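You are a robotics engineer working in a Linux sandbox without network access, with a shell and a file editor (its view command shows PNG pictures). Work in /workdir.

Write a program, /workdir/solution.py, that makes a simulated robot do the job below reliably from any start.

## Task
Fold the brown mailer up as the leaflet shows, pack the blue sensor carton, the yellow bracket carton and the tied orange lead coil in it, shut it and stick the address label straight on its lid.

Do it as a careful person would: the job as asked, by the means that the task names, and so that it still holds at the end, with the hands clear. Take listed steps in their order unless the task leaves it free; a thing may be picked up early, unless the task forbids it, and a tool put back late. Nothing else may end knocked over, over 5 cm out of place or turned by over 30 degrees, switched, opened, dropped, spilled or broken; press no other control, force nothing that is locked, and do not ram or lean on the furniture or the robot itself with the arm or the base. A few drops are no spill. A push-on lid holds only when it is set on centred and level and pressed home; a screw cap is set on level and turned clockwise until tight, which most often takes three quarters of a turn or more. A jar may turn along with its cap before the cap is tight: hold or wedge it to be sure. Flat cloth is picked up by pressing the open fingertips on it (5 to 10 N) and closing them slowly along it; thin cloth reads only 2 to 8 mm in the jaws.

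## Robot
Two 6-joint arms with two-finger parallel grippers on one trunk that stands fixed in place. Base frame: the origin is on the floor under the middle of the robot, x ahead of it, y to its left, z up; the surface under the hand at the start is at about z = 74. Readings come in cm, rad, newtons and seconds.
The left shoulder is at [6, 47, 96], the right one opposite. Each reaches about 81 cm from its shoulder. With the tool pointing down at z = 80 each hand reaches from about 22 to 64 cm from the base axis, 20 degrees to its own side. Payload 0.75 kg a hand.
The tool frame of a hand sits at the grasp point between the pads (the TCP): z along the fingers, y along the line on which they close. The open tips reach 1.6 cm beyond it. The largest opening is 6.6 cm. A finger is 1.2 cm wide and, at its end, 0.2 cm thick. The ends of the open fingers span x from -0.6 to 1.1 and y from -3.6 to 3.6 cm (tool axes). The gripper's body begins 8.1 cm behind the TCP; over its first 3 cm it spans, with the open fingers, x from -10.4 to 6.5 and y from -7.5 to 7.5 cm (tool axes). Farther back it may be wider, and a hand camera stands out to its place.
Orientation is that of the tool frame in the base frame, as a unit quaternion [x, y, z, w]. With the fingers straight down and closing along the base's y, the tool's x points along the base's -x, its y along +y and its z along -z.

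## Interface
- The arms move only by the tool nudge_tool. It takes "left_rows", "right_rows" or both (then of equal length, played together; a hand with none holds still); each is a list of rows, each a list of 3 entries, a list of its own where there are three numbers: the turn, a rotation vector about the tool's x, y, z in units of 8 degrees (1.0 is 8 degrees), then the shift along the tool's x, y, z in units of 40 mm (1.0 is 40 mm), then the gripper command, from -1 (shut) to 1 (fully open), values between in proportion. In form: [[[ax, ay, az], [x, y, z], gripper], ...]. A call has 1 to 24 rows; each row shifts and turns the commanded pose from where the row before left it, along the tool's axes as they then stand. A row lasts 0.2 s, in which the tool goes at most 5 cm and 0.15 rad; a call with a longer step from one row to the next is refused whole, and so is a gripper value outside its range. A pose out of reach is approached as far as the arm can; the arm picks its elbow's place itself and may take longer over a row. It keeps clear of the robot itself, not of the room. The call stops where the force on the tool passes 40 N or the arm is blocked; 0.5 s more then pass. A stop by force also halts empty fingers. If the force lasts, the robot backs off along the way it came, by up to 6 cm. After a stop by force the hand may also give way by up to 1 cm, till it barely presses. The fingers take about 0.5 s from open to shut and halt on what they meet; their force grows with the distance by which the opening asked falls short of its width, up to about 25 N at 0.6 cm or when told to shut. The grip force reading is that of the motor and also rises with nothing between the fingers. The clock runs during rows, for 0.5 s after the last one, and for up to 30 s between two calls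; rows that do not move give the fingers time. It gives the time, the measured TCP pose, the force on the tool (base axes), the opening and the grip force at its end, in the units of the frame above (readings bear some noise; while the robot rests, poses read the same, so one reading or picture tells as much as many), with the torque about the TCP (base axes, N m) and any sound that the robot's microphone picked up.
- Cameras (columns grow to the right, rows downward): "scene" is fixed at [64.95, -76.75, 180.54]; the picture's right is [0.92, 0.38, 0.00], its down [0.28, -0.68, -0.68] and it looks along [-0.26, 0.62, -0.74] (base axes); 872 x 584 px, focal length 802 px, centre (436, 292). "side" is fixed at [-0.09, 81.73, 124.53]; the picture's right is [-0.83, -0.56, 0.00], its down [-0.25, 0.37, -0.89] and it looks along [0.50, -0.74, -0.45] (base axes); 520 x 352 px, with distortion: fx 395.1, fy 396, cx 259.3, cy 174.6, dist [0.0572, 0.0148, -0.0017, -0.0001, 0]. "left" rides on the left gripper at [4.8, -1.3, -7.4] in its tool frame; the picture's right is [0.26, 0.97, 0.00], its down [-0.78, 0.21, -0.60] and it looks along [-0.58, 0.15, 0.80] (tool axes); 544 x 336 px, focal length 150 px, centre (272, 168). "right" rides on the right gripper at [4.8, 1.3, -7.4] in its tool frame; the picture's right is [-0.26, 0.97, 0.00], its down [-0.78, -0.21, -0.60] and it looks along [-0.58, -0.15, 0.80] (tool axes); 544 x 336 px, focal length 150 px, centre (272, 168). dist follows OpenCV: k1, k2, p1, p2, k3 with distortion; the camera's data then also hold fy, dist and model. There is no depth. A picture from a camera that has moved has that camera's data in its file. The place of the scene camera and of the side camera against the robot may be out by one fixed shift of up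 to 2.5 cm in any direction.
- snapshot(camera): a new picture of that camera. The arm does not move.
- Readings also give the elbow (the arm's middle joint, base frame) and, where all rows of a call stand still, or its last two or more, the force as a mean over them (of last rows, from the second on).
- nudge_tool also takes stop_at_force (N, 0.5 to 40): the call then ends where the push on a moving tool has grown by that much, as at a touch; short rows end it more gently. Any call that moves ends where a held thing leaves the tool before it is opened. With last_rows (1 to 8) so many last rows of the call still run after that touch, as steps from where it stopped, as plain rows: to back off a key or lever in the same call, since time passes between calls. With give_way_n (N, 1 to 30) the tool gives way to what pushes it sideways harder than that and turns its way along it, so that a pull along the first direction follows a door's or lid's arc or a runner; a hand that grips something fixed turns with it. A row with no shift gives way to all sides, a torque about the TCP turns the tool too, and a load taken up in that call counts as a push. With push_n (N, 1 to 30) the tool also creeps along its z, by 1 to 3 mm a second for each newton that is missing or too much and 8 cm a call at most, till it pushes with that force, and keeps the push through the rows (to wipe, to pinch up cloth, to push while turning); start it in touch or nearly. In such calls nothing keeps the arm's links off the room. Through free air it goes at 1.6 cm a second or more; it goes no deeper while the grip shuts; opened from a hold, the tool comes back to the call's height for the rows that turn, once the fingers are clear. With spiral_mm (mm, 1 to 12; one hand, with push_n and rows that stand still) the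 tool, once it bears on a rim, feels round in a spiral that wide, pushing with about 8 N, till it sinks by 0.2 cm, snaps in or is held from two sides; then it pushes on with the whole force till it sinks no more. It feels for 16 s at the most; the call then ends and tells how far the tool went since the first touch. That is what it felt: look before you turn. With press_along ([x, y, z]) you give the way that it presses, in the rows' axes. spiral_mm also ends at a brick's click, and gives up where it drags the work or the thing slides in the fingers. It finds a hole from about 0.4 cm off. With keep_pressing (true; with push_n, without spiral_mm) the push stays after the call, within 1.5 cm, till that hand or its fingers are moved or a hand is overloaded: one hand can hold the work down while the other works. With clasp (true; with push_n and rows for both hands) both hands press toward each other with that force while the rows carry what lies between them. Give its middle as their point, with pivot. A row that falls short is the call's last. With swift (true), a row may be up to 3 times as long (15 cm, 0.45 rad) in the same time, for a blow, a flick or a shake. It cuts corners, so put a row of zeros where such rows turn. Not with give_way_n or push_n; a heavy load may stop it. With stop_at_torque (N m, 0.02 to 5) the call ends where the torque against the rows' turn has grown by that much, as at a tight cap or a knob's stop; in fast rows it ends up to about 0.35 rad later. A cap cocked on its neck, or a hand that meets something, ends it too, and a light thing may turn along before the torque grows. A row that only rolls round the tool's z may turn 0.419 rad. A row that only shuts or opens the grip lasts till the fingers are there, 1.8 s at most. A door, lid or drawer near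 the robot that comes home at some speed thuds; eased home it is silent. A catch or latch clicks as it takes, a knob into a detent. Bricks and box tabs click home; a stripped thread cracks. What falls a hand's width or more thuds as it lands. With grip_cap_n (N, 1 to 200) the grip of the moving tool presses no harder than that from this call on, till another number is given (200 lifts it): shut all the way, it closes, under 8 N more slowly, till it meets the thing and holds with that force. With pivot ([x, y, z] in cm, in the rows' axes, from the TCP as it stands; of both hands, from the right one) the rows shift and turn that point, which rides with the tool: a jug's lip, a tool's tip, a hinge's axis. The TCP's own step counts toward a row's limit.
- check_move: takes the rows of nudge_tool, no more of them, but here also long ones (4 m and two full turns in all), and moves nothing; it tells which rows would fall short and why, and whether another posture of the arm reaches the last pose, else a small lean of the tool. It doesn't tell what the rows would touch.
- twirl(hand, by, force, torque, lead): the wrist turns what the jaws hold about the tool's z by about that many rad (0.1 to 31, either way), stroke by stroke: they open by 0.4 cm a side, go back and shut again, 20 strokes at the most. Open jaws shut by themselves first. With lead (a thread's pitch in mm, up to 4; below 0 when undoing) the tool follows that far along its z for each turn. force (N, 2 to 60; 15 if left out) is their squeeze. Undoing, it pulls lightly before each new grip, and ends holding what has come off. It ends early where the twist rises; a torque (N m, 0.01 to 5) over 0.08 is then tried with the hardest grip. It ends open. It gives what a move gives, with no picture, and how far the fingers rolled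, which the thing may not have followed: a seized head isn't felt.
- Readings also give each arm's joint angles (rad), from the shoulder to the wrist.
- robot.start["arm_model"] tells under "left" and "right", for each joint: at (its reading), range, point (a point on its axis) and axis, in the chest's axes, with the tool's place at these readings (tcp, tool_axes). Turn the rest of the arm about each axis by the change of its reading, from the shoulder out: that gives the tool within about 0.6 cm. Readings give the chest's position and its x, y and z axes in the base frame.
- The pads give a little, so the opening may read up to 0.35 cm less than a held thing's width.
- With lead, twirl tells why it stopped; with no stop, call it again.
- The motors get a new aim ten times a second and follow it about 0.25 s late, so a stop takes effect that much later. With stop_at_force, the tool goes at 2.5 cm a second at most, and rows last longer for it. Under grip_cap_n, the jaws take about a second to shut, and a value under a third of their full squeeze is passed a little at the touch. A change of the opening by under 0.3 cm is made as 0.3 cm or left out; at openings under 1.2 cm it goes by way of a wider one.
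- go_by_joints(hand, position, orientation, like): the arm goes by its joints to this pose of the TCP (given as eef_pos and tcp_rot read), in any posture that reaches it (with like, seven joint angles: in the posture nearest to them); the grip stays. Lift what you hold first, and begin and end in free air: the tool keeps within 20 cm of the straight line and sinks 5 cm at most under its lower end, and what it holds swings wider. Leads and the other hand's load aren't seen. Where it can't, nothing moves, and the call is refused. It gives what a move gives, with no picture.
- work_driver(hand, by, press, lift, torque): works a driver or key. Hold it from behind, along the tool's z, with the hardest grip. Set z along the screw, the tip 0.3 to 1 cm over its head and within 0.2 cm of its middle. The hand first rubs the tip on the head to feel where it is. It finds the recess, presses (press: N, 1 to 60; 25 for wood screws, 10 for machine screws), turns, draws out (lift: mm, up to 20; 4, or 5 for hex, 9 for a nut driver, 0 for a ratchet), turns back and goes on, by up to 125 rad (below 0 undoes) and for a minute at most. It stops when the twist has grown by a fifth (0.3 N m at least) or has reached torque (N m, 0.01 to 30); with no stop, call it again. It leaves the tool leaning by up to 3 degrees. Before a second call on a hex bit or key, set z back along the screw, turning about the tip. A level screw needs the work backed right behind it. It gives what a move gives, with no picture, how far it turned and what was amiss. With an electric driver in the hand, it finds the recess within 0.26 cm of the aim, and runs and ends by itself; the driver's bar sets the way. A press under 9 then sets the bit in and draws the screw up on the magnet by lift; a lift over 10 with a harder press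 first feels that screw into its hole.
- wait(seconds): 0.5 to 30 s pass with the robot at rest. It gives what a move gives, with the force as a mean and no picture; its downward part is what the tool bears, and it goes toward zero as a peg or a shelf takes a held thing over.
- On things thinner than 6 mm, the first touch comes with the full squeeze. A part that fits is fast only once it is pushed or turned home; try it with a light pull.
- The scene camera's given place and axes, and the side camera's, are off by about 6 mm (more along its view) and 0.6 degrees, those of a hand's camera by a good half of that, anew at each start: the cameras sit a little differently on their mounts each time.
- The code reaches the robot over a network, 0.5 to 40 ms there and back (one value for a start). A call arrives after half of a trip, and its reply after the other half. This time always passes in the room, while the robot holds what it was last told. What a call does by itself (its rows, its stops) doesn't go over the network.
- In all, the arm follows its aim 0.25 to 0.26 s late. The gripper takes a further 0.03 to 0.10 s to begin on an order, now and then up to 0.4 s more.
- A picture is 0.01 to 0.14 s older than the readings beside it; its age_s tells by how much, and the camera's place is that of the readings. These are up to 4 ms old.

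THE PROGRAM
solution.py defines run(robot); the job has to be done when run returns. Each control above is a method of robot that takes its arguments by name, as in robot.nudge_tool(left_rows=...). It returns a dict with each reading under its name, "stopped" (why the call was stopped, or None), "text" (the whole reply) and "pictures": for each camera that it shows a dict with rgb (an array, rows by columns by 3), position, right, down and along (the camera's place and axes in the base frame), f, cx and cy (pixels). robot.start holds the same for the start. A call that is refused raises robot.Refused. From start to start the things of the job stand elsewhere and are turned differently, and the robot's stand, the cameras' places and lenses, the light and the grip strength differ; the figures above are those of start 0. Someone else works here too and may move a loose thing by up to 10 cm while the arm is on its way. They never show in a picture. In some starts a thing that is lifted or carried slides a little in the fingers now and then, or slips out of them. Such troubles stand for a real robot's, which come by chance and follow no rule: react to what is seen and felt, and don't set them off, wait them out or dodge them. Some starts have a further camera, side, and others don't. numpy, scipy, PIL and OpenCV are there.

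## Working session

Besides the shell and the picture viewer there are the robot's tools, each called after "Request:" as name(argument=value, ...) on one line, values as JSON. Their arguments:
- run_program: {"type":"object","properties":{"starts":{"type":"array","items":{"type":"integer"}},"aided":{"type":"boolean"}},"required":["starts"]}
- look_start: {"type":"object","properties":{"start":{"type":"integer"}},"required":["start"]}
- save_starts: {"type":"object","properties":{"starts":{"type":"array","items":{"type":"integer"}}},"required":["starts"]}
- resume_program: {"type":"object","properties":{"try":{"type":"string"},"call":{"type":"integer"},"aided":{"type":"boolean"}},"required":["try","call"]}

Start 0 reads:
time: 0.0
left_eef_pos: [33.62, 24.93, 106.98]
left_tcp_rot: [0.002, 1.0, 0.006, -0.007]
left_force: [0.2, 0.2, -0.3]
left_ft_torque: [-0.02, 0.0, 0.01]
left_finger_gap: 6.59
left_finger_force: 0.0
left_joint angles: [0.674, -0.007, 0.0, 1.548, 0.0, 1.62, 0.67]
left_elbow: [10.5, 43.4, 126.0]
right_eef_pos: [27.97, -7.15, 103.17]
right_tcp_rot: [-0.003, 1.0, -0.009, -0.005]
right_force: [-0.2, 0.2, -0.2]
right_ft_torque: [0.02, 0.01, 0.01]
right_finger_gap: 6.59
right_finger_force: 0.0
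right_joint angles: [1.066, 0.353, 0.0, 1.185, 0.002, 1.625, 1.061]
right_elbow: [13.71, -33.1, 122.1]
chest position: [0.01, -0.0, 96.01]
chest axes: [[1.0, 0.0, 0.0], [0.0, 1.0, 0.0], [0.0, 0.0, 1.0]]
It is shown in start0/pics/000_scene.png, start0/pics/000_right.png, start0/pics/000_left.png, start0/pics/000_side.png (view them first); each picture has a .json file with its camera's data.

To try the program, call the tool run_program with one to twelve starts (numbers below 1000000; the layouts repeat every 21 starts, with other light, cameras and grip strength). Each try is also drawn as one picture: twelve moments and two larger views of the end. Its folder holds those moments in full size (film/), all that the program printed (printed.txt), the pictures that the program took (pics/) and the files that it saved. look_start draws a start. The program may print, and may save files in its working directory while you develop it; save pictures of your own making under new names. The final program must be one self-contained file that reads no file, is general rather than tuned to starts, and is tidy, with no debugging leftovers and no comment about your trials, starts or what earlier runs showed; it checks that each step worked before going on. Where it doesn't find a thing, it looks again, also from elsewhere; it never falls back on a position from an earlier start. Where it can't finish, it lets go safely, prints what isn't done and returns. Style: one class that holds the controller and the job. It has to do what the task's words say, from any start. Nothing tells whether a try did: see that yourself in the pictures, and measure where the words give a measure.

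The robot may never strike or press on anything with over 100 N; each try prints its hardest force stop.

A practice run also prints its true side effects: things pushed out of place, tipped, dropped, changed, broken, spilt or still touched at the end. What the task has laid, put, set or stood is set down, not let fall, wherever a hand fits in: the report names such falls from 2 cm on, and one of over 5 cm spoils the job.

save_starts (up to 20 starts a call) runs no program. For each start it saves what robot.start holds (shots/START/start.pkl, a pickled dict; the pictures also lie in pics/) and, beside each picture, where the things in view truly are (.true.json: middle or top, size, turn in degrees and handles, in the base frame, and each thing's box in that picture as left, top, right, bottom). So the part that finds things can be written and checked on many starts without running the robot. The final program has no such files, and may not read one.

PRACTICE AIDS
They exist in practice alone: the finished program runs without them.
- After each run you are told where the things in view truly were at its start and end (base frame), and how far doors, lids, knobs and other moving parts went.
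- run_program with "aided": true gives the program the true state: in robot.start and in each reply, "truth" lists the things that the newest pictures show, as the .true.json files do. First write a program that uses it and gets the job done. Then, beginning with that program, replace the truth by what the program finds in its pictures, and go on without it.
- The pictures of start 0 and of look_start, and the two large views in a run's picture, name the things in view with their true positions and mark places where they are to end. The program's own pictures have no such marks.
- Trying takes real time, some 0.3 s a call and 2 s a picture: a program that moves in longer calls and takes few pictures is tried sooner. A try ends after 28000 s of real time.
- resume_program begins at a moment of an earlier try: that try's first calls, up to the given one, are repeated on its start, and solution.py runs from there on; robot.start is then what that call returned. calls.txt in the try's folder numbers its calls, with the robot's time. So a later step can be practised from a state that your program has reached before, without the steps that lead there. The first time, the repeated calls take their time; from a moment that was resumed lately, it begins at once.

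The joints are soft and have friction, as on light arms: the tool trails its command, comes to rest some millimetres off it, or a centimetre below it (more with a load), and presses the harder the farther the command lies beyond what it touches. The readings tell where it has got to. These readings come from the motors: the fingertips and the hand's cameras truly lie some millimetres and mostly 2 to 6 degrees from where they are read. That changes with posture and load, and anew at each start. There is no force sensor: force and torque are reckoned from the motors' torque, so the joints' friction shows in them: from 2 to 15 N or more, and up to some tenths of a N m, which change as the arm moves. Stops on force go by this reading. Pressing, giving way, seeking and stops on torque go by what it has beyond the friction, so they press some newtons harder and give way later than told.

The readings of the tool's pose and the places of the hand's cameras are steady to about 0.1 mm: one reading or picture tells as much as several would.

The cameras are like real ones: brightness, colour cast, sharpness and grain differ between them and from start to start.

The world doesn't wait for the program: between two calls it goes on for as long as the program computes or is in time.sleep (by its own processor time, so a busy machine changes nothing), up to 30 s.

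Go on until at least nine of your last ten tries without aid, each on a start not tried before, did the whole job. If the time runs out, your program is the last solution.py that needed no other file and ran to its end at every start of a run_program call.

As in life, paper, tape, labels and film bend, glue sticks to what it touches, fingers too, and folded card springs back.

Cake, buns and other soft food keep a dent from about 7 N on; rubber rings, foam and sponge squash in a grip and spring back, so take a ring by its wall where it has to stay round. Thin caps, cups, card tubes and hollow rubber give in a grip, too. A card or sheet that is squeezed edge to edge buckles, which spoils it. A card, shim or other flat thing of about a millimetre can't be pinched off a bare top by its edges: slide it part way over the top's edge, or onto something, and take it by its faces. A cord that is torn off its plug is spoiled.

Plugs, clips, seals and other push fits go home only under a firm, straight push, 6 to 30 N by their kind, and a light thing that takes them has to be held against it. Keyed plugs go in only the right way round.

```bash
cd /workdir; ls -laR . | head -50; nproc; free -g; python3 -c "import cv2, scipy, numpy; print(cv2.__version__, scipy.__version__, numpy.__version__)"
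```

```text
.:
total 16
drwxr-xr-x  4 agent agent 4096 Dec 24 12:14 .
drwxr-xr-x 22 root  root  4096 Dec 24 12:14 ..
drwxr-xr-x  2 agent agent 4096 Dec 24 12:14 pics
drwxr-xr-x  3 agent agent 4096 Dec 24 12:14 start0

./pics:
total 8
drwxr-xr-x 2 agent agent 4096 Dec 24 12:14 .
drwxr-xr-x 4 agent agent 4096 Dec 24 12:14 ..

./start0:
total 12
drwxr-xr-x 3 agent agent 4096 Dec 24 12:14 .
drwxr-xr-x 4 agent agent 4096 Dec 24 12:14 ..
drwxr-xr-x 2 agent agent 4096 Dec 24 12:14 pics

./start0/pics:
total 1580
drwxr-xr-x 2 agent agent   4096 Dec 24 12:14 .
drwxr-xr-x 3 agent agent   4096 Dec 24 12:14 ..
-rw-r--r-- 1 agent agent    195 Jan  1  1970 000_left.json
-rw-r--r-- 1 agent agent 295082 Jan  1  1970 000_left.png
-rw-r--r-- 1 agent agent    198 Jan  1  1970 000_right.json
-rw-r--r-- 1 agent agent 280900 Jan  1  1970 000_right.png
-rw-r--r-- 1 agent agent    194 Jan  1  1970 000_scene.json
-rw-r--r-- 1 agent agent 735340 Jan  1  1970 000_scene.png
-rw-r--r-- 1 agent agent    276 Jan  1  1970 000_side.json
-rw-r--r-- 1 agent agent 271645 Jan  1  1970 000_side.png
2
               total        used        free      shared  buff/cache   available
Mem:               3           0           3           0           0           3
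Swap:              0           0           0
4.12.0 1.16.1 2.3.5
```

View /workdir/start0/pics/000_scene.png

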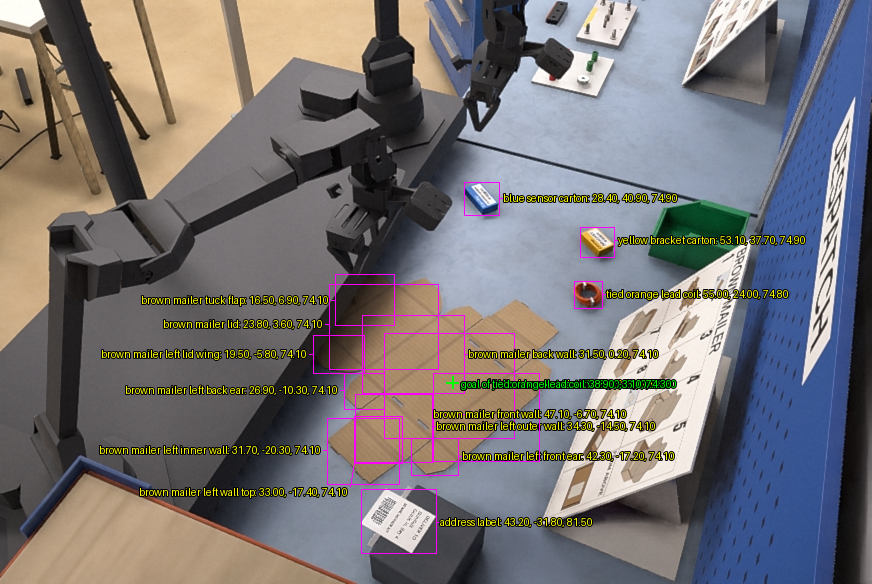

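View /workdir/start0/pics/000_right.png

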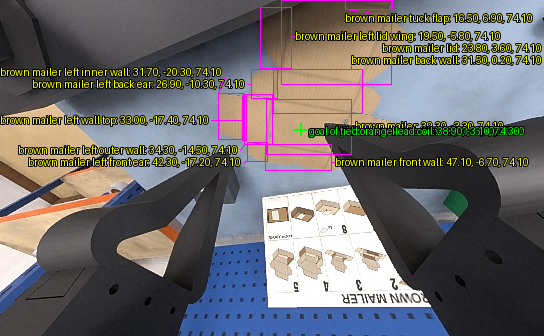

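View /workdir/start0/pics/000_left.png

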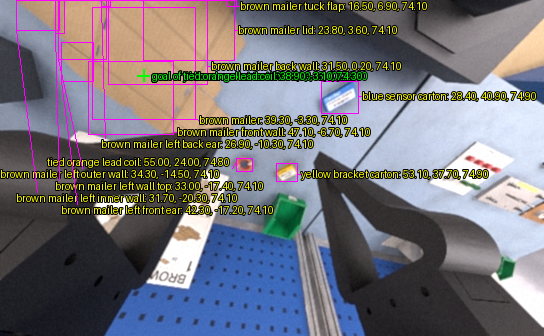

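View /workdir/start0/pics/000_side.png

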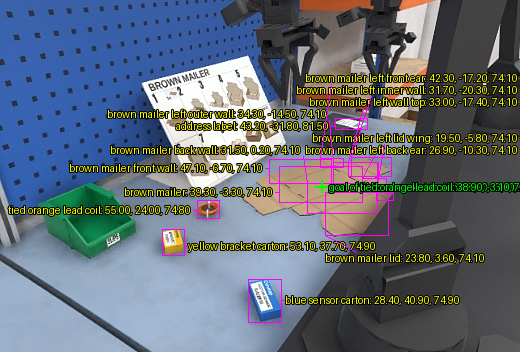

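Request:
save_starts(starts=[0,1,2,3,4,5,6,7,8,9,10,11,12,13,14,15,16,17,18,19])

```text
shots/0: start.pkl, pics/000_scene.true.json, pics/000_right.true.json, pics/000_left.true.json, pics/000_side.true.json
shots/1: start.pkl, pics/000_scene.true.json, pics/000_right.true.json, pics/000_left.true.json, pics/000_side.true.json
shots/2: start.pkl, pics/000_scene.true.json, pics/000_right.true.json, pics/000_left.true.json, pics/000_side.true.json
shots/3: start.pkl, pics/000_scene.true.json, pics/000_right.true.json, pics/000_left.true.json, pics/000_side.true.json
shots/4: start.pkl, pics/000_scene.true.json, pics/000_right.true.json, pics/000_left.true.json, pics/000_side.true.json
shots/5: start.pkl, pics/000_scene.true.json, pics/000_right.true.json, pics/000_left.true.json, pics/000_side.true.json
shots/6: start.pkl, pics/000_scene.true.json, pics/000_right.true.json, pics/000_left.true.json, pics/000_side.true.json
shots/7: start.pkl, pics/000_scene.true.json, pics/000_right.true.json, pics/000_left.true.json, pics/000_side.true.json
shots/8: start.pkl, pics/000_scene.true.json, pics/000_right.true.json, pics/000_left.true.json, pics/000_side.true.json
shots/9: start.pkl, pics/000_scene.true.json, pics/000_right.true.json, pics/000_left.true.json, pics/000_side.true.json
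shots/10: start.pkl, pics/000_scene.true.json, pics/000_right.true.json, pics/000_left.true.json, pics/000_side.true.json
shots/11: start.pkl, pics/000_scene.true.json, pics/000_right.true.json, pics/000_left.true.json, pics/000_side.true.json
shots/12: start.pkl, pics/000_scene.true.json, pics/000_right.true.json, pics/000_left.true.json, pics/000_side.true.json
shots/13: start.pkl, pics/000_scene.true.json, pics/000_right.true.json, pics/000_left.true.json, pics/000_side.true.json
shots/14: start.pkl, pics/000_scene.true.json, pics/000_right.true.json, pics/000_left.true.json, pics/000_side.true.json
shots/15: start.pkl, pics/000_scene.true.json, pics/000_right.true.json, pics/000_left.true.json, pics/000_side.true.json
shots/16: start.pkl, pics/000_scene.true.json, pics/000_right.true.json, pics/000_left.true.json, pics/000_side.true.json
shots/17: start.pkl, pics/000_scene.true.json, pics/000_right.true.json, pics/000_left.true.json, pics/000_side.true.json
shots/18: start.pkl, pics/000_scene.true.json, pics/000_right.true.json, pics/000_left.true.json, pics/000_side.true.json
shots/19: start.pkl, pics/000_scene.true.json, pics/000_right.true.json, pics/000_left.true.json, pics/000_side.true.json
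```

```bash
cd /workdir; cat start0/pics/*.json; ls -R shots | head -40
```

```text
{"position": [28.94, 23.54, 114.38], "right": [-0.2528, 0.9674, 0.0155], "down": [0.7843, 0.1955, 0.5888], "along": [0.5666, 0.161, -0.8081], "f": 149.5, "cx": 272.0, "cy": 168.0, "age_s": 0.016}{"position": [23.21, -5.81, 110.63], "right": [0.2517, 0.9676, -0.0192], "down": [0.7822, -0.1917, 0.5928], "along": [0.5699, -0.1642, -0.8051], "f": 149.5, "cx": 272.0, "cy": 168.0, "age_s": 0.024}{"position": [64.95, -76.75, 180.54], "right": [0.9235, 0.3837, 0.0], "down": [0.2827, -0.6805, -0.676], "along": [-0.2594, 0.6243, -0.7369], "f": 802.3, "cx": 436.0, "cy": 292.0, "age_s": 0.05}{"position": [-0.09, 81.73, 124.53], "right": [-0.8306, -0.5568, 0.0], "down": [-0.2501, 0.3731, -0.8935], "along": [0.4975, -0.7422, -0.4491], "f": 395.1, "cx": 259.3, "cy": 174.6, "fy": 396.0, "dist": [0.0572, 0.0148, -0.0017, -0.0001, 0], "model": "radial", "age_s": 0.042}shots:
0
1
10
11
12
13
14
15
16
17
18
19
2
3
4
5
6
7
8
9

shots/0:
pics
start.pkl

shots/0/pics:
000_left.json
000_left.png
000_left.true.json
000_right.json
000_right.png
000_right.true.json
000_scene.json
000_scene.png
000_scene.true.json
000_side.json
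000_side.png
000_side.true.json
```

```bash
cd /workdir; cat shots/0/pics/000_scene.true.json; echo; python3 -c "
import pickle
d=pickle.load(open('shots/0/start.pkl','rb'))
for k,v in d.items():
    if k=='pictures':
        for c,p in v.items(): print(c,{a:(b if a!='rgb' else b.shape) for a,b in p.items()})
    else: print(k,repr(v))
"
```

```text
{"time_s": 0.0, "things": [{"name": "brown mailer", "centre": [39.3, -3.3, 74.1], "size": [18.6, 11.3, 0.3], "yaw": 66.0, "tilt": 0, "foot_top_z": [74.0, 74.3], "box": [384, 333, 514, 438]}, {"name": "blue sensor carton", "centre": [28.4, 40.9, 74.9], "size": [7.4, 3.6, 1.8], "yaw": 141.0, "tilt": 0, "foot_top_z": [74.0, 75.8], "box": [464, 182, 499, 215]}, {"name": "brown mailer inside", "top": [38.9, -3.1, 74.3], "size": [14.2, 8.6], "yaw": 66.0}, {"name": "yellow bracket carton", "centre": [53.1, 37.7, 74.9], "size": [5.6, 3.6, 1.8], "yaw": 143.0, "tilt": 0, "foot_top_z": [74.0, 75.8], "box": [580, 227, 614, 257]}, {"name": "tied orange lead coil", "centre": [55.0, 24.0, 74.8], "size": [5.2, 5.2, 1.7], "yaw": -75.0, "tilt": 0, "foot_top_z": [74.0, 75.7], "box": [574, 281, 602, 308]}, {"name": "address label", "centre": [43.2, -31.8, 81.5], "size": [6.0, 8.0, 0.0], "yaw": -99.0, "tilt": 0, "foot_top_z": [81.5, 81.6], "box": [361, 489, 436, 553]}, {"name": "brown mailer left back ear", "centre": [26.9, -10.3, 74.1], "handles": [[26.5, -12.3, 74.1]], "moves": "turns", "axis": [-0.91, 0.41, 0.0], "pivot": [27.7, -8.0, 74.1], "now": 0.0, "shut_open": [90.0, 0.0], "box": [344, 373, 384, 409]}, {"name": "brown mailer back wall", "centre": [31.5, 0.2, 74.1], "moves": "turns", "axis": [0.41, 0.91, 0.0], "pivot": [34.1, -1.0, 74.1], "now": -0.0, "shut_open": [90.0, 0.0], "box": [362, 315, 464, 393]}, {"name": "brown mailer left lid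 wing", "centre": [19.5, -5.8, 74.1], "handles": [[17.6, -7.1, 74.1]], "moves": "turns", "axis": [-0.91, 0.41, 0.0], "pivot": [20.6, -3.9, 74.1], "now": 0.0, "shut_open": [90.0, 0.0], "box": [313, 335, 364, 373]}, {"name": "brown mailer left outer wall", "centre": [34.3, -14.5, 74.1], "moves": "turns", "axis": [-0.91, 0.41, 0.0], "pivot": [35.5, -11.8, 74.1], "now": -0.0, "shut_open": [90.0, 0.0], "box": [355, 394, 432, 462]}, {"name": "brown mailer left wall top", "centre": [33.0, -17.4, 74.1], "moves": "turns", "axis": [-0.91, 0.41, 0.0], "pivot": [33.1, -17.1, 74.1], "now": 0.0, "shut_open": [90.0, 0.0], "box": [354, 416, 402, 463]}, {"name": "brown mailer lid", "centre": [23.8, 3.6, 74.1], "moves": "turns", "axis": [0.41, 0.91, 0.0], "pivot": [28.8, 1.4, 74.1], "now": -0.0, "shut_open": [90.0, 0.0], "box": [329, 284, 438, 369]}, {"name": "brown mailer left inner wall", "centre": [31.7, -20.3, 74.1], "handles": [[30.8, -22.2, 74.1]], "moves": "turns", "axis": [-0.91, 0.41, 0.0], "pivot": [32.8, -17.7, 74.1], "now": 0.0, "shut_open": [90.0, 0.0], "box": [327, 418, 399, 484]}, {"name": "brown mailer left front ear", "centre": [42.3, -17.2, 74.1], "handles": [[41.1, -18.8, 74.1]], "moves": "turns", "axis": [-0.91, 0.41, 0.0], "pivot": [43.5, -15.0, 74.1], "now": -0.0, "shut_open": [90.0, 0.0], "box": [411, 438, 458, 475]}, {"name": "brown mailer tuck flap", "centre": [16.5, 6.9, 74.1], "handles": [[14.9, 7.6, 74.1]], "moves": "turns", "axis": [0.41, 0.91, 0.0], "pivot": [18.8, 5.9, 74.1], "now": -0.0, "shut_open": [90.0, 0.0], "box": [335, 274, 394, 325]}, {"name": "brown mailer front wall", "centre": [47.1, -6.7, 74.1], "moves": "turns", "axis": [-0.41, -0.91, 0.0], "pivot": [44.4, -5.6, 74.1], "now": 0.0, "shut_open": [90.0, 0.0], "box": [433, 373, 539, 461]}]}
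stopped None
text 'time: 0.0\nleft_eef_pos: [33.62, 24.93, 106.98]\nleft_tcp_rot: [0.002, 1.0, 0.006, -0.007]\nleft_force: [0.2, 0.2, -0.3]\nleft_ft_torque: [-0.02, 0.0, 0.01]\nleft_finger_gap: 6.59\nleft_finger_force: 0.0\nleft_joint angles: [0.674, -0.007, 0.0, 1.548, 0.0, 1.62, 0.67]\nleft_elbow: [10.5, 43.4, 126.0]\nright_eef_pos: [27.97, -7.15, 103.17]\nright_tcp_rot: [-0.003, 1.0, -0.009, -0.005]\nright_force: [-0.2, 0.2, -0.2]\nright_ft_torque: [0.02, 0.01, 0.01]\nright_finger_gap: 6.59\nright_finger_force: 0.0\nright_joint angles: [1.066, 0.353, 0.0, 1.185, 0.002, 1.625, 1.061]\nright_elbow: [13.71, -33.1, 122.1]\nchest position: [0.01, -0.0, 96.01]\nchest axes: [[1.0, 0.0, 0.0], [0.0, 1.0, 0.0], [0.0, 0.0, 1.0]]'
time 0.0
left_eef_pos [33.62, 24.93, 106.98]
left_tcp_rot [0.002, 1.0, 0.006, -0.007]
left_force [0.2, 0.2, -0.3]
left_ft_torque [-0.02, 0.0, 0.01]
left_finger_gap 6.59
left_finger_force 0.0
left_joint angles [0.674, -0.007, 0.0, 1.548, 0.0, 1.62, 0.67]
left_elbow [10.5, 43.4, 126.0]
right_eef_pos [27.97, -7.15, 103.17]
right_tcp_rot [-0.003, 1.0, -0.009, -0.005]
right_force [-0.2, 0.2, -0.2]
right_ft_torque [0.02, 0.01, 0.01]
right_finger_gap 6.59
right_finger_force 0.0
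right_joint angles [1.066, 0.353, 0.0, 1.185, 0.002, 1.625, 1.061]
right_elbow [13.71, -33.1, 122.1]
chest position [0.01, -0.0, 96.01]
chest axes [[1.0, 0.0, 0.0], [0.0, 1.0, 0.0], [0.0, 0.0, 1.0]]
scene {'position': array([ 64.95, -76.75, 180.54]), 'right': array([0.9235, 0.3837, 0.    ]), 'down': array([ 0.2827, -0.6805, -0.676 ]), 'along': array([-0.2594,  0.6243, -0.7369]), 'f': 802.3, 'cx': 436.0, 'cy': 292.0, 'age_s': 0.05, 'rgb': (584, 872, 3)}
right {'position': array([ 23.21,  -5.81, 110.63]), 'right': array([ 0.2517,  0.9676, -0.0192]), 'down': array([ 0.7822, -0.1917,  0.5928]), 'along': array([ 0.5699, -0.1642, -0.8051]), 'f': 149.5, 'cx': 272.0, 'cy': 168.0, 'age_s': 0.024, 'rgb': (336, 544, 3)}
left {'position': array([ 28.94,  23.54, 114.38]), 'right': array([-0.2528,  0.9674,  0.0155]), 'down': array([0.7843, 0.1955, 0.5888]), 'along': array([ 0.5666,  0.161 , -0.8081]), 'f': 149.5, 'cx': 272.0, 'cy': 168.0, 'age_s': 0.016, 'rgb': (336, 544, 3)}
side {'position': array([-9.0000e-02,  8.1730e+01,  1.2453e+02]), 'right': array([-0.8306, -0.5568,  0.    ]), 'down': array([-0.2501,  0.3731, -0.8935]), 'along': array([ 0.4975, -0.7422, -0.4491]), 'f': 395.1, 'cx': 259.3, 'cy': 174.6, 'fy': 396.0, 'dist': array([ 0.0572,  0.0148, -0.0017, -0.0001,  0.    ]), 'model': 'radial', 'age_s': 0.042, 'rgb': (352, 520, 3)}
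arm_model {'left': {'at': [0.6744, -0.00663, 0.0, 1.54741, -0.00052, 1.62054, 0.67073], 'range': [[-3.05433, 3.05433], [-1.81514, 1.22173], [0.0, 0.0], [0.03491, 3.10669], [-3.05433, 3.05433], [-1.8326, 2.19911], [-3.05433, 3.05433]], 'point': [[6.0, 47.0, -4.81], [6.0, 47.0, 0.0], [6.0, 47.0, 0.0], [10.5, 43.4, 30.04], [26.11, 30.92, 30.64], [33.92, 24.68, 30.93], [33.76, 24.81, 20.46]], 'axis': [[0.0, 0.0, -1.0], [0.6245, 0.781, 0.0], [0.0, 0.0, 0.0], [0.6245, 0.781, 0.0], [-0.7807, 0.6242, -0.0299], [0.6245, 0.7811, 0.0005], [0.0152, -0.0128, 0.9998]], 'slides': [False, False, False, False, False, False, False], 'tcp': [33.62, 24.93, 10.96], 'tool_axes': [[-0.9999, 0.0028, 0.0144], [0.003, 0.9999, 0.0127], [-0.0144, 0.0128, -0.9998]]}, 'right': {'at': [1.0664, 0.35203, 0.0, 1.18438, 0.00192, 1.6256, 1.06081], 'range': [[-3.05433, 3.05433], [-1.81514, 1.22173], [0.0, 0.0], [0.03491, 3.10669], [-3.05433, 3.05433], [-1.8326, 2.19911], [-3.05433, 3.05433]], 'point': [[6.0, -47.0, -4.8], [6.0, -47.0, 0.0], [6.0, -47.0, 0.0], [13.7, -33.05, 26.11], [23.36, -15.55, 26.79], [28.19, -6.8, 27.14], [28.07, -6.98, 16.67]], 'axis': [[0.0, 0.0, 1.0], [-0.8755, 0.4832, 0.0], [0.0, 0.0, 0.0], [-0.8755, 0.4832, 0.0], [0.4829, 0.875, 0.0343], [-0.8755, 0.4832, 0.0019], [-0.0115, -0.0171, -0.9998]], 'slides': [False, False, False, False, False, False, False], 'tcp': [27.96, -7.14, 7.17], 'tool_axes': [[-0.9999, -0.0048, 0.0108], [-0.0049, 0.9998, -0.017], [-0.0107, -0.0171, -0.9998]]}}
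```

Request:
save_starts(starts=[20])

```text
shots/20: start.pkl, pics/000_scene.true.json, pics/000_right.true.json, pics/000_left.true.json, pics/000_side.true.json
```

View /workdir/shots/0/pics/000_scene.png

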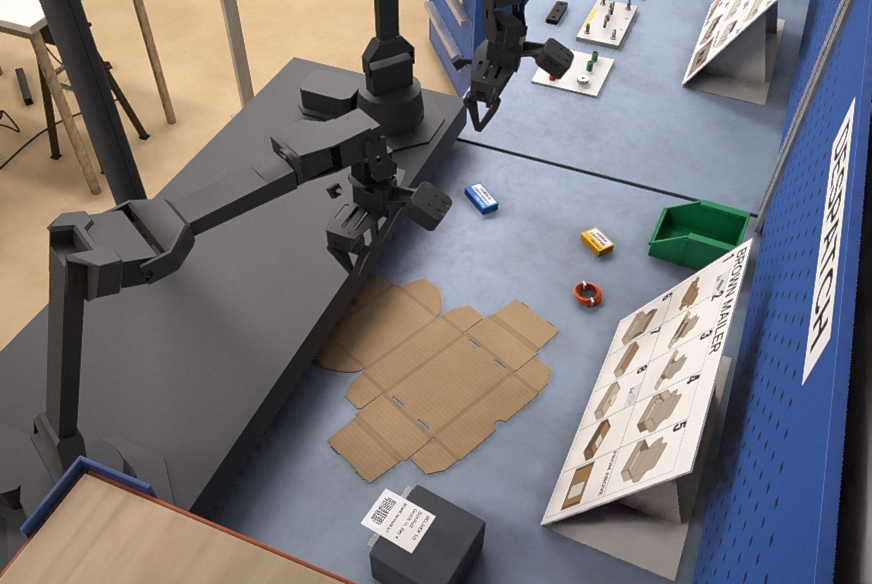

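```bash
cd /workdir; mkdir -p v; cat > summ.py <<'E'
import json,pickle,glob,numpy as np
from PIL import Image
for s in range(21):
    th={}
    for f in glob.glob(f'shots/{s}/pics/*.true.json'):
        for t in json.load(open(f))['things']: th.setdefault(t['name'],t)
    d=pickle.load(open(f'shots/{s}/start.pkl','rb'))
    print(s,list(d['pictures']),'scene',d['pictures']['scene']['position'],d['pictures']['scene']['f'],'chest',d['chest position'], 'sh',d['arm_model']['left']['point'][1],d['arm_model']['right']['point'][1])
    for n in th:
        t=th[n]
        if 'size' in t: print('    ',n,t.get('centre',t.get('top')),t['size'],t['yaw'])
for k in range(0,21,6):
    im=Image.new('RGB',(872*2,584*3))
    for i in range(6):
        if k+i<21: im.paste(Image.open(f'shots/{k+i}/pics/000_scene.png'),((i%2)*872,(i//2)*584))
    im.save(f'v/m{k}.png')
E
python3 summ.py
```

```text
0 ['scene', 'right', 'left', 'side'] scene [ 64.95 -76.75 180.54] 802.3 chest [0.01, -0.0, 96.01] sh [6.0, 47.0, 0.0] [6.0, -47.0, 0.0]
     brown mailer [39.3, -3.3, 74.1] [18.6, 11.3, 0.3] 66.0
     blue sensor carton [28.4, 40.9, 74.9] [7.4, 3.6, 1.8] 141.0
     brown mailer inside [38.9, -3.1, 74.3] [14.2, 8.6] 66.0
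     yellow bracket carton [53.1, 37.7, 74.9] [5.6, 3.6, 1.8] 143.0
     tied orange lead coil [55.0, 24.0, 74.8] [5.2, 5.2, 1.7] -75.0
     address label [43.2, -31.8, 81.5] [6.0, 8.0, 0.0] -99.0
1 ['scene', 'right', 'left', 'side'] scene [-14.04  49.95 146.19] 712.5 chest [0.0, 0.0, 96.01] sh [6.0, 47.0, 0.0] [6.0, -47.0, 0.0]
     brown mailer [28.1, 6.6, 74.1] [18.6, 11.3, 0.3] -120.0
     blue sensor carton [40.8, 36.2, 74.9] [7.4, 3.6, 1.8] 136.0
     brown mailer inside [28.5, 6.4, 74.3] [14.2, 8.6] -120.0
     yellow bracket carton [44.4, 24.5, 74.9] [5.6, 3.6, 1.8] 115.0
     tied orange lead coil [56.7, 31.4, 74.8] [5.2, 5.2, 1.7] 5.0
     address label [41.4, -35.2, 81.5] [6.0, 8.0, 0.0] -76.0
2 ['scene', 'right', 'left', 'side'] scene [ 28.37 -71.67 145.68] 636.4 chest [-0.0, 0.02, 96.0] sh [6.0, 47.0, 0.0] [6.0, -47.0, 0.0]
     brown mailer [28.4, -0.5, 74.1] [18.6, 11.3, 0.3] -95.0
     blue sensor carton [46.9, 26.8, 74.9] [7.4, 3.6, 1.8] 80.0
     brown mailer inside [28.8, -0.5, 74.3] [14.2, 8.6] -95.0
     yellow bracket carton [34.3, 39.0, 74.9] [5.6, 3.6, 1.8] -135.0
     tied orange lead coil [54.5, 24.2, 74.8] [5.2, 5.2, 1.7] -119.0
     address label [30.8, -34.5, 81.5] [6.0, 8.0, 0.0] -102.0
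3 ['scene', 'right', 'left', 'side'] scene [-57.44 -78.41 197.36] 802.3 chest [-0.0, -0.0, 96.0] sh [6.0, 47.0, 0.0] [6.0, -47.0, 0.0]
     brown mailer [41.2, -1.1, 74.1] [18.6, 11.3, 0.3] 37.0
     blue sensor carton [43.8, 39.7, 74.9] [7.4, 3.6, 1.8] -19.0
     brown mailer inside [40.9, -0.8, 74.3] [14.2, 8.6] 37.0
     yellow bracket carton [26.4, 31.4, 74.9] [5.6, 3.6, 1.8] -159.0
     tied orange lead coil [45.8, 26.0, 74.8] [5.2, 5.2, 1.7] -19.0
     address label [34.9, -35.6, 81.5] [6.0, 8.0, 0.0] -73.0
4 ['scene', 'right', 'left', 'side'] scene [ 15.51 -74.7  142.09] 602.4 chest [-0.03, -0.01, 96.0] sh [6.0, 47.0, 0.0] [6.0, -47.0, 0.0]
     brown mailer [35.2, -10.3, 74.1] [18.6, 11.3, 0.3] -16.0
     blue sensor carton [40.1, 26.8, 74.9] [7.4, 3.6, 1.8] -122.0
     brown mailer inside [35.3, -9.9, 74.3] [14.2, 8.6] -16.0
     yellow bracket carton [24.9, 23.8, 74.9] [5.6, 3.6, 1.8] 37.0
     tied orange lead coil [41.9, 36.5, 74.8] [5.2, 5.2, 1.7] 47.0
     address label [31.3, -39.9, 81.5] [6.0, 8.0, 0.0] -71.0
5 ['scene', 'right', 'left', 'side'] scene [ 13.94  73.49 140.22] 683.3 chest [-0.01, -0.01, 96.0] sh [6.0, 47.0, 0.0] [6.0, -47.0, 0.0]
     brown mailer [40.8, -11.2, 74.1] [18.6, 11.3, 0.3] -16.0
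     blue sensor carton [58.3, 40.4, 74.9] [7.4, 3.6, 1.8] -104.0
     brown mailer inside [40.9, -10.8, 74.3] [14.2, 8.6] -16.0
     yellow bracket carton [45.6, 24.3, 74.9] [5.6, 3.6, 1.8] -60.0
     tied orange lead coil [56.2, 21.6, 74.8] [5.2, 5.2, 1.7] -106.0
     address label [47.0, -37.1, 81.5] [6.0, 8.0, 0.0] -84.0
6 ['scene', 'right', 'left', 'side'] scene [  6.93  34.3  160.03] 527.5 chest [0.02, 0.0, 96.01] sh [6.0, 47.0, 0.0] [6.0, -47.0, 0.0]
     brown mailer [33.7, -5.8, 74.1] [18.6, 11.3, 0.3] -97.0
     blue sensor carton [43.8, 23.5, 74.9] [7.4, 3.6, 1.8] -107.0
     brown mailer inside [34.1, -5.9, 74.3] [14.2, 8.6] -97.0
     yellow bracket carton [54.9, 23.2, 74.9] [5.6, 3.6, 1.8] 51.0
     tied orange lead coil [35.3, 25.4, 74.8] [5.2, 5.2, 1.7] -4.0
     address label [48.7, -37.6, 81.5] [6.0, 8.0, 0.0] -74.0
7 ['scene', 'right', 'left', 'side'] scene [  3.26 -74.96 136.67] 785.8 chest [-0.03, 0.02, 96.0] sh [6.0, 47.0, 0.0] [6.0, -47.0, 0.0]
     brown mailer [37.7, -5.7, 74.1] [18.6, 11.3, 0.3] -111.0
     blue sensor carton [66.7, 36.6, 74.9] [7.4, 3.6, 1.8] 103.0
     brown mailer inside [38.1, -5.8, 74.3] [14.2, 8.6] -111.0
     yellow bracket carton [36.2, 25.1, 74.9] [5.6, 3.6, 1.8] -84.0
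     tied orange lead coil [58.0, 23.5, 74.8] [5.2, 5.2, 1.7] 89.0
     address label [51.3, -37.9, 81.5] [6.0, 8.0, 0.0] -57.0
8 ['scene', 'right', 'left', 'side'] scene [ 34.43 -69.05 144.27] 657.7 chest [0.0, -0.01, 96.0] sh [6.0, 47.0, 0.0] [6.0, -47.0, 0.0]
     brown mailer [43.7, 4.2, 74.1] [18.6, 11.3, 0.3] 131.0
     blue sensor carton [34.3, 42.3, 74.9] [7.4, 3.6, 1.8] -66.0
     brown mailer inside [43.4, 3.9, 74.3] [14.2, 8.6] 131.0
     yellow bracket carton [37.7, 27.5, 74.9] [5.6, 3.6, 1.8] 40.0
     tied orange lead coil [60.7, 24.9, 74.8] [5.2, 5.2, 1.7] -113.0
     address label [46.5, -34.1, 81.5] [6.0, 8.0, 0.0] -91.0
9 ['scene', 'right', 'left', 'side'] scene [ -5.92  41.7  160.08] 632.8 chest [-0.0, 0.0, 96.0] sh [6.0, 47.0, 0.0] [6.0, -47.0, 0.0]
     brown mailer [32.3, -4.0, 74.1] [18.6, 11.3, 0.3] -114.0
     blue sensor carton [31.6, 21.5, 74.9] [7.4, 3.6, 1.8] -28.0
     brown mailer inside [32.6, -4.2, 74.3] [14.2, 8.6] -114.0
     yellow bracket carton [51.6, 22.8, 74.9] [5.6, 3.6, 1.8] 116.0
     tied orange lead coil [28.8, 35.4, 74.8] [5.2, 5.2, 1.7] -8.0
     address label [42.0, -32.5, 81.5] [6.0, 8.0, 0.0] -91.0
10 ['scene', 'right', 'left', 'side'] scene [ 20.76 -67.61 153.04] 615.7 chest [0.01, 0.01, 95.99] sh [6.0, 47.0, 0.0] [6.0, -47.0, 0.0]
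     brown mailer [40.4, 5.2, 74.1] [18.6, 11.3, 0.3] 86.0
     blue sensor carton [60.1, 41.3, 74.9] [7.4, 3.6, 1.8] -38.0
     brown mailer inside [40.0, 5.2, 74.3] [14.2, 8.6] 86.0
     yellow bracket carton [45.6, 39.3, 74.9] [5.6, 3.6, 1.8] -128.0
     tied orange lead coil [53.1, 30.8, 74.8] [5.2, 5.2, 1.7] 115.0
     address label [50.1, -38.3, 81.5] [6.0, 8.0, 0.0] -68.0
11 ['scene', 'right', 'left', 'side'] scene [ 17.15  71.27 145.99] 587.0 chest [-0.01, -0.0, 95.99] sh [6.0, 47.0, 0.0] [6.0, -47.0, 0.0]
     brown mailer [39.1, 7.8, 74.1] [18.6, 11.3, 0.3] 148.0
     blue sensor carton [56.7, 39.7, 74.9] [7.4, 3.6, 1.8] -117.0
     brown mailer inside [38.9, 7.4, 74.3] [14.2, 8.6] 148.0
     yellow bracket carton [44.1, 42.9, 74.9] [5.6, 3.6, 1.8] -64.0
     tied orange lead coil [38.3, 30.0, 74.8] [5.2, 5.2, 1.7] -44.0
     address label [42.8, -32.4, 81.5] [6.0, 8.0, 0.0] -125.0
12 ['scene', 'right', 'left', 'side'] scene [  4.31 -68.78 138.43] 802.3 chest [0.01, -0.0, 96.01] sh [6.0, 47.0, 0.0] [6.0, -47.0, 0.0]
     brown mailer [39.0, -11.4, 74.1] [18.6, 11.3, 0.3] -95.0
     blue sensor carton [34.3, 25.0, 74.9] [7.4, 3.6, 1.8] -61.0
     brown mailer inside [39.4, -11.4, 74.3] [14.2, 8.6] -95.0
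     yellow bracket carton [45.3, 24.0, 74.9] [5.6, 3.6, 1.8] -11.0
     tied orange lead coil [59.4, 20.6, 74.8] [5.2, 5.2, 1.7] -65.0
     address label [50.2, -33.3, 81.5] [6.0, 8.0, 0.0] -85.0
13 ['scene', 'right', 'left', 'side'] scene [ 76.41  61.58 142.57] 541.0 chest [-0.02, -0.02, 95.99] sh [6.0, 47.0, 0.0] [6.0, -47.0, 0.0]
     brown mailer [26.3, -4.8, 74.1] [18.6, 11.3, 0.3] -75.0
     blue sensor carton [44.5, 23.3, 74.9] [7.4, 3.6, 1.8] -173.0
     brown mailer inside [26.7, -4.7, 74.3] [14.2, 8.6] -75.0
     yellow bracket carton [34.9, 33.4, 74.9] [5.6, 3.6, 1.8] 19.0
     tied orange lead coil [61.4, 31.2, 74.8] [5.2, 5.2, 1.7] 3.0
     address label [40.5, -38.4, 81.5] [6.0, 8.0, 0.0] -60.0
14 ['scene', 'right', 'left', 'side'] scene [-20.95  53.17 138.17] 720.9 chest [0.0, 0.01, 96.01] sh [6.0, 47.0, 0.0] [6.0, -47.0, 0.0]
     brown mailer [36.5, 6.1, 74.1] [18.6, 11.3, 0.3] -99.0
     blue sensor carton [53.2, 41.8, 74.9] [7.4, 3.6, 1.8] -97.0
     brown mailer inside [36.9, 6.0, 74.3] [14.2, 8.6] -99.0
     yellow bracket carton [58.0, 26.7, 74.9] [5.6, 3.6, 1.8] -71.0
     tied orange lead coil [40.7, 35.4, 74.8] [5.2, 5.2, 1.7] -57.0
     address label [42.0, -38.3, 81.5] [6.0, 8.0, 0.0] -86.0
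15 ['scene', 'right', 'left', 'side'] scene [  4.75  56.42 162.17] 632.4 chest [0.0, 0.01, 96.01] sh [6.0, 47.0, 0.0] [6.0, -47.0, 0.0]
     brown mailer [31.0, 4.3, 74.1] [18.6, 11.3, 0.3] -69.0
     blue sensor carton [32.7, 34.2, 74.9] [7.4, 3.6, 1.8] -121.0
     brown mailer inside [31.4, 4.5, 74.3] [14.2, 8.6] -69.0
     yellow bracket carton [51.8, 28.0, 74.9] [5.6, 3.6, 1.8] 145.0
     tied orange lead coil [43.7, 48.5, 74.8] [5.2, 5.2, 1.7] 16.0
     address label [33.6, -33.0, 81.5] [6.0, 8.0, 0.0] -97.0
16 ['scene', 'right', 'left', 'side'] scene [6.0000e-02 4.1190e+01 1.6023e+02] 664.0 chest [0.01, -0.02, 96.0] sh [6.0, 47.0, 0.0] [6.0, -47.0, 0.0]
     brown mailer [38.9, -1.1, 74.1] [18.6, 11.3, 0.3] -164.0
     blue sensor carton [40.3, 22.1, 74.9] [7.4, 3.6, 1.8] 158.0
     brown mailer inside [39.0, -1.5, 74.3] [14.2, 8.6] -164.0
     yellow bracket carton [55.7, 27.4, 74.9] [5.6, 3.6, 1.8] 52.0
     tied orange lead coil [71.6, 29.4, 74.8] [5.2, 5.2, 1.7] -39.0
     address label [38.4, -39.5, 81.5] [6.0, 8.0, 0.0] -104.0
17 ['scene', 'right', 'left', 'side'] scene [ 31.5   80.08 142.65] 802.3 chest [-0.01, 0.01, 96.0] sh [6.0, 47.0, 0.0] [6.0, -47.0, 0.0]
     brown mailer [34.4, 3.7, 74.1] [18.6, 11.3, 0.3] -70.0
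     blue sensor carton [29.4, 38.1, 74.9] [7.4, 3.6, 1.8] 10.0
     brown mailer inside [34.8, 3.9, 74.3] [14.2, 8.6] -70.0
     yellow bracket carton [45.1, 34.3, 74.9] [5.6, 3.6, 1.8] 33.0
     tied orange lead coil [55.9, 27.4, 74.8] [5.2, 5.2, 1.7] -127.0
     address label [49.5, -32.8, 81.5] [6.0, 8.0, 0.0] -90.0
18 ['scene', 'right', 'left', 'side'] scene [ 19.54 -75.91 138.99] 612.9 chest [0.01, 0.01, 96.01] sh [6.0, 47.0, 0.0] [6.0, -47.0, 0.0]
     brown mailer [41.3, 7.2, 74.1] [18.6, 11.3, 0.3] -176.0
     blue sensor carton [42.3, 23.9, 74.9] [7.4, 3.6, 1.8] 162.0
     brown mailer inside [41.4, 6.8, 74.3] [14.2, 8.6] -176.0
     yellow bracket carton [27.0, 25.9, 74.9] [5.6, 3.6, 1.8] -61.0
     tied orange lead coil [44.5, 36.7, 74.8] [5.2, 5.2, 1.7] -89.0
     address label [36.6, -39.4, 81.5] [6.0, 8.0, 0.0] -57.0
19 ['scene', 'right', 'left', 'side'] scene [  6.83 104.93 162.08] 802.3 chest [0.0, -0.0, 95.99] sh [6.0, 47.0, 0.0] [6.0, -47.0, 0.0]
     brown mailer [42.2, -5.2, 74.1] [18.6, 11.3, 0.3] 49.0
     blue sensor carton [68.8, 41.1, 74.9] [7.4, 3.6, 1.8] 21.0
     brown mailer inside [41.9, -4.9, 74.3] [14.2, 8.6] 49.0
     yellow bracket carton [67.5, 26.2, 74.9] [5.6, 3.6, 1.8] -79.0
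     tied orange lead coil [46.2, 22.8, 74.8] [5.2, 5.2, 1.7] -129.0
     address label [42.8, -34.0, 81.5] [6.0, 8.0, 0.0] -102.0
20 ['scene', 'right', 'left', 'side'] scene [-51.02  96.19 201.77] 802.3 chest [0.0, 0.0, 96.0] sh [6.0, 47.0, 0.0] [6.0, -47.0, 0.0]
     brown mailer [31.3, 0.2, 74.1] [18.6, 11.3, 0.3] -87.0
     blue sensor carton [35.0, 38.4, 74.9] [7.4, 3.6, 1.8] -115.0
     brown mailer inside [31.7, 0.3, 74.3] [14.2, 8.6] -87.0
     yellow bracket carton [44.7, 23.5, 74.9] [5.6, 3.6, 1.8] 130.0
     tied orange lead coil [64.7, 34.0, 74.8] [5.2, 5.2, 1.7] -112.0
     address label [27.2, -33.1, 81.5] [6.0, 8.0, 0.0] -118.0
```

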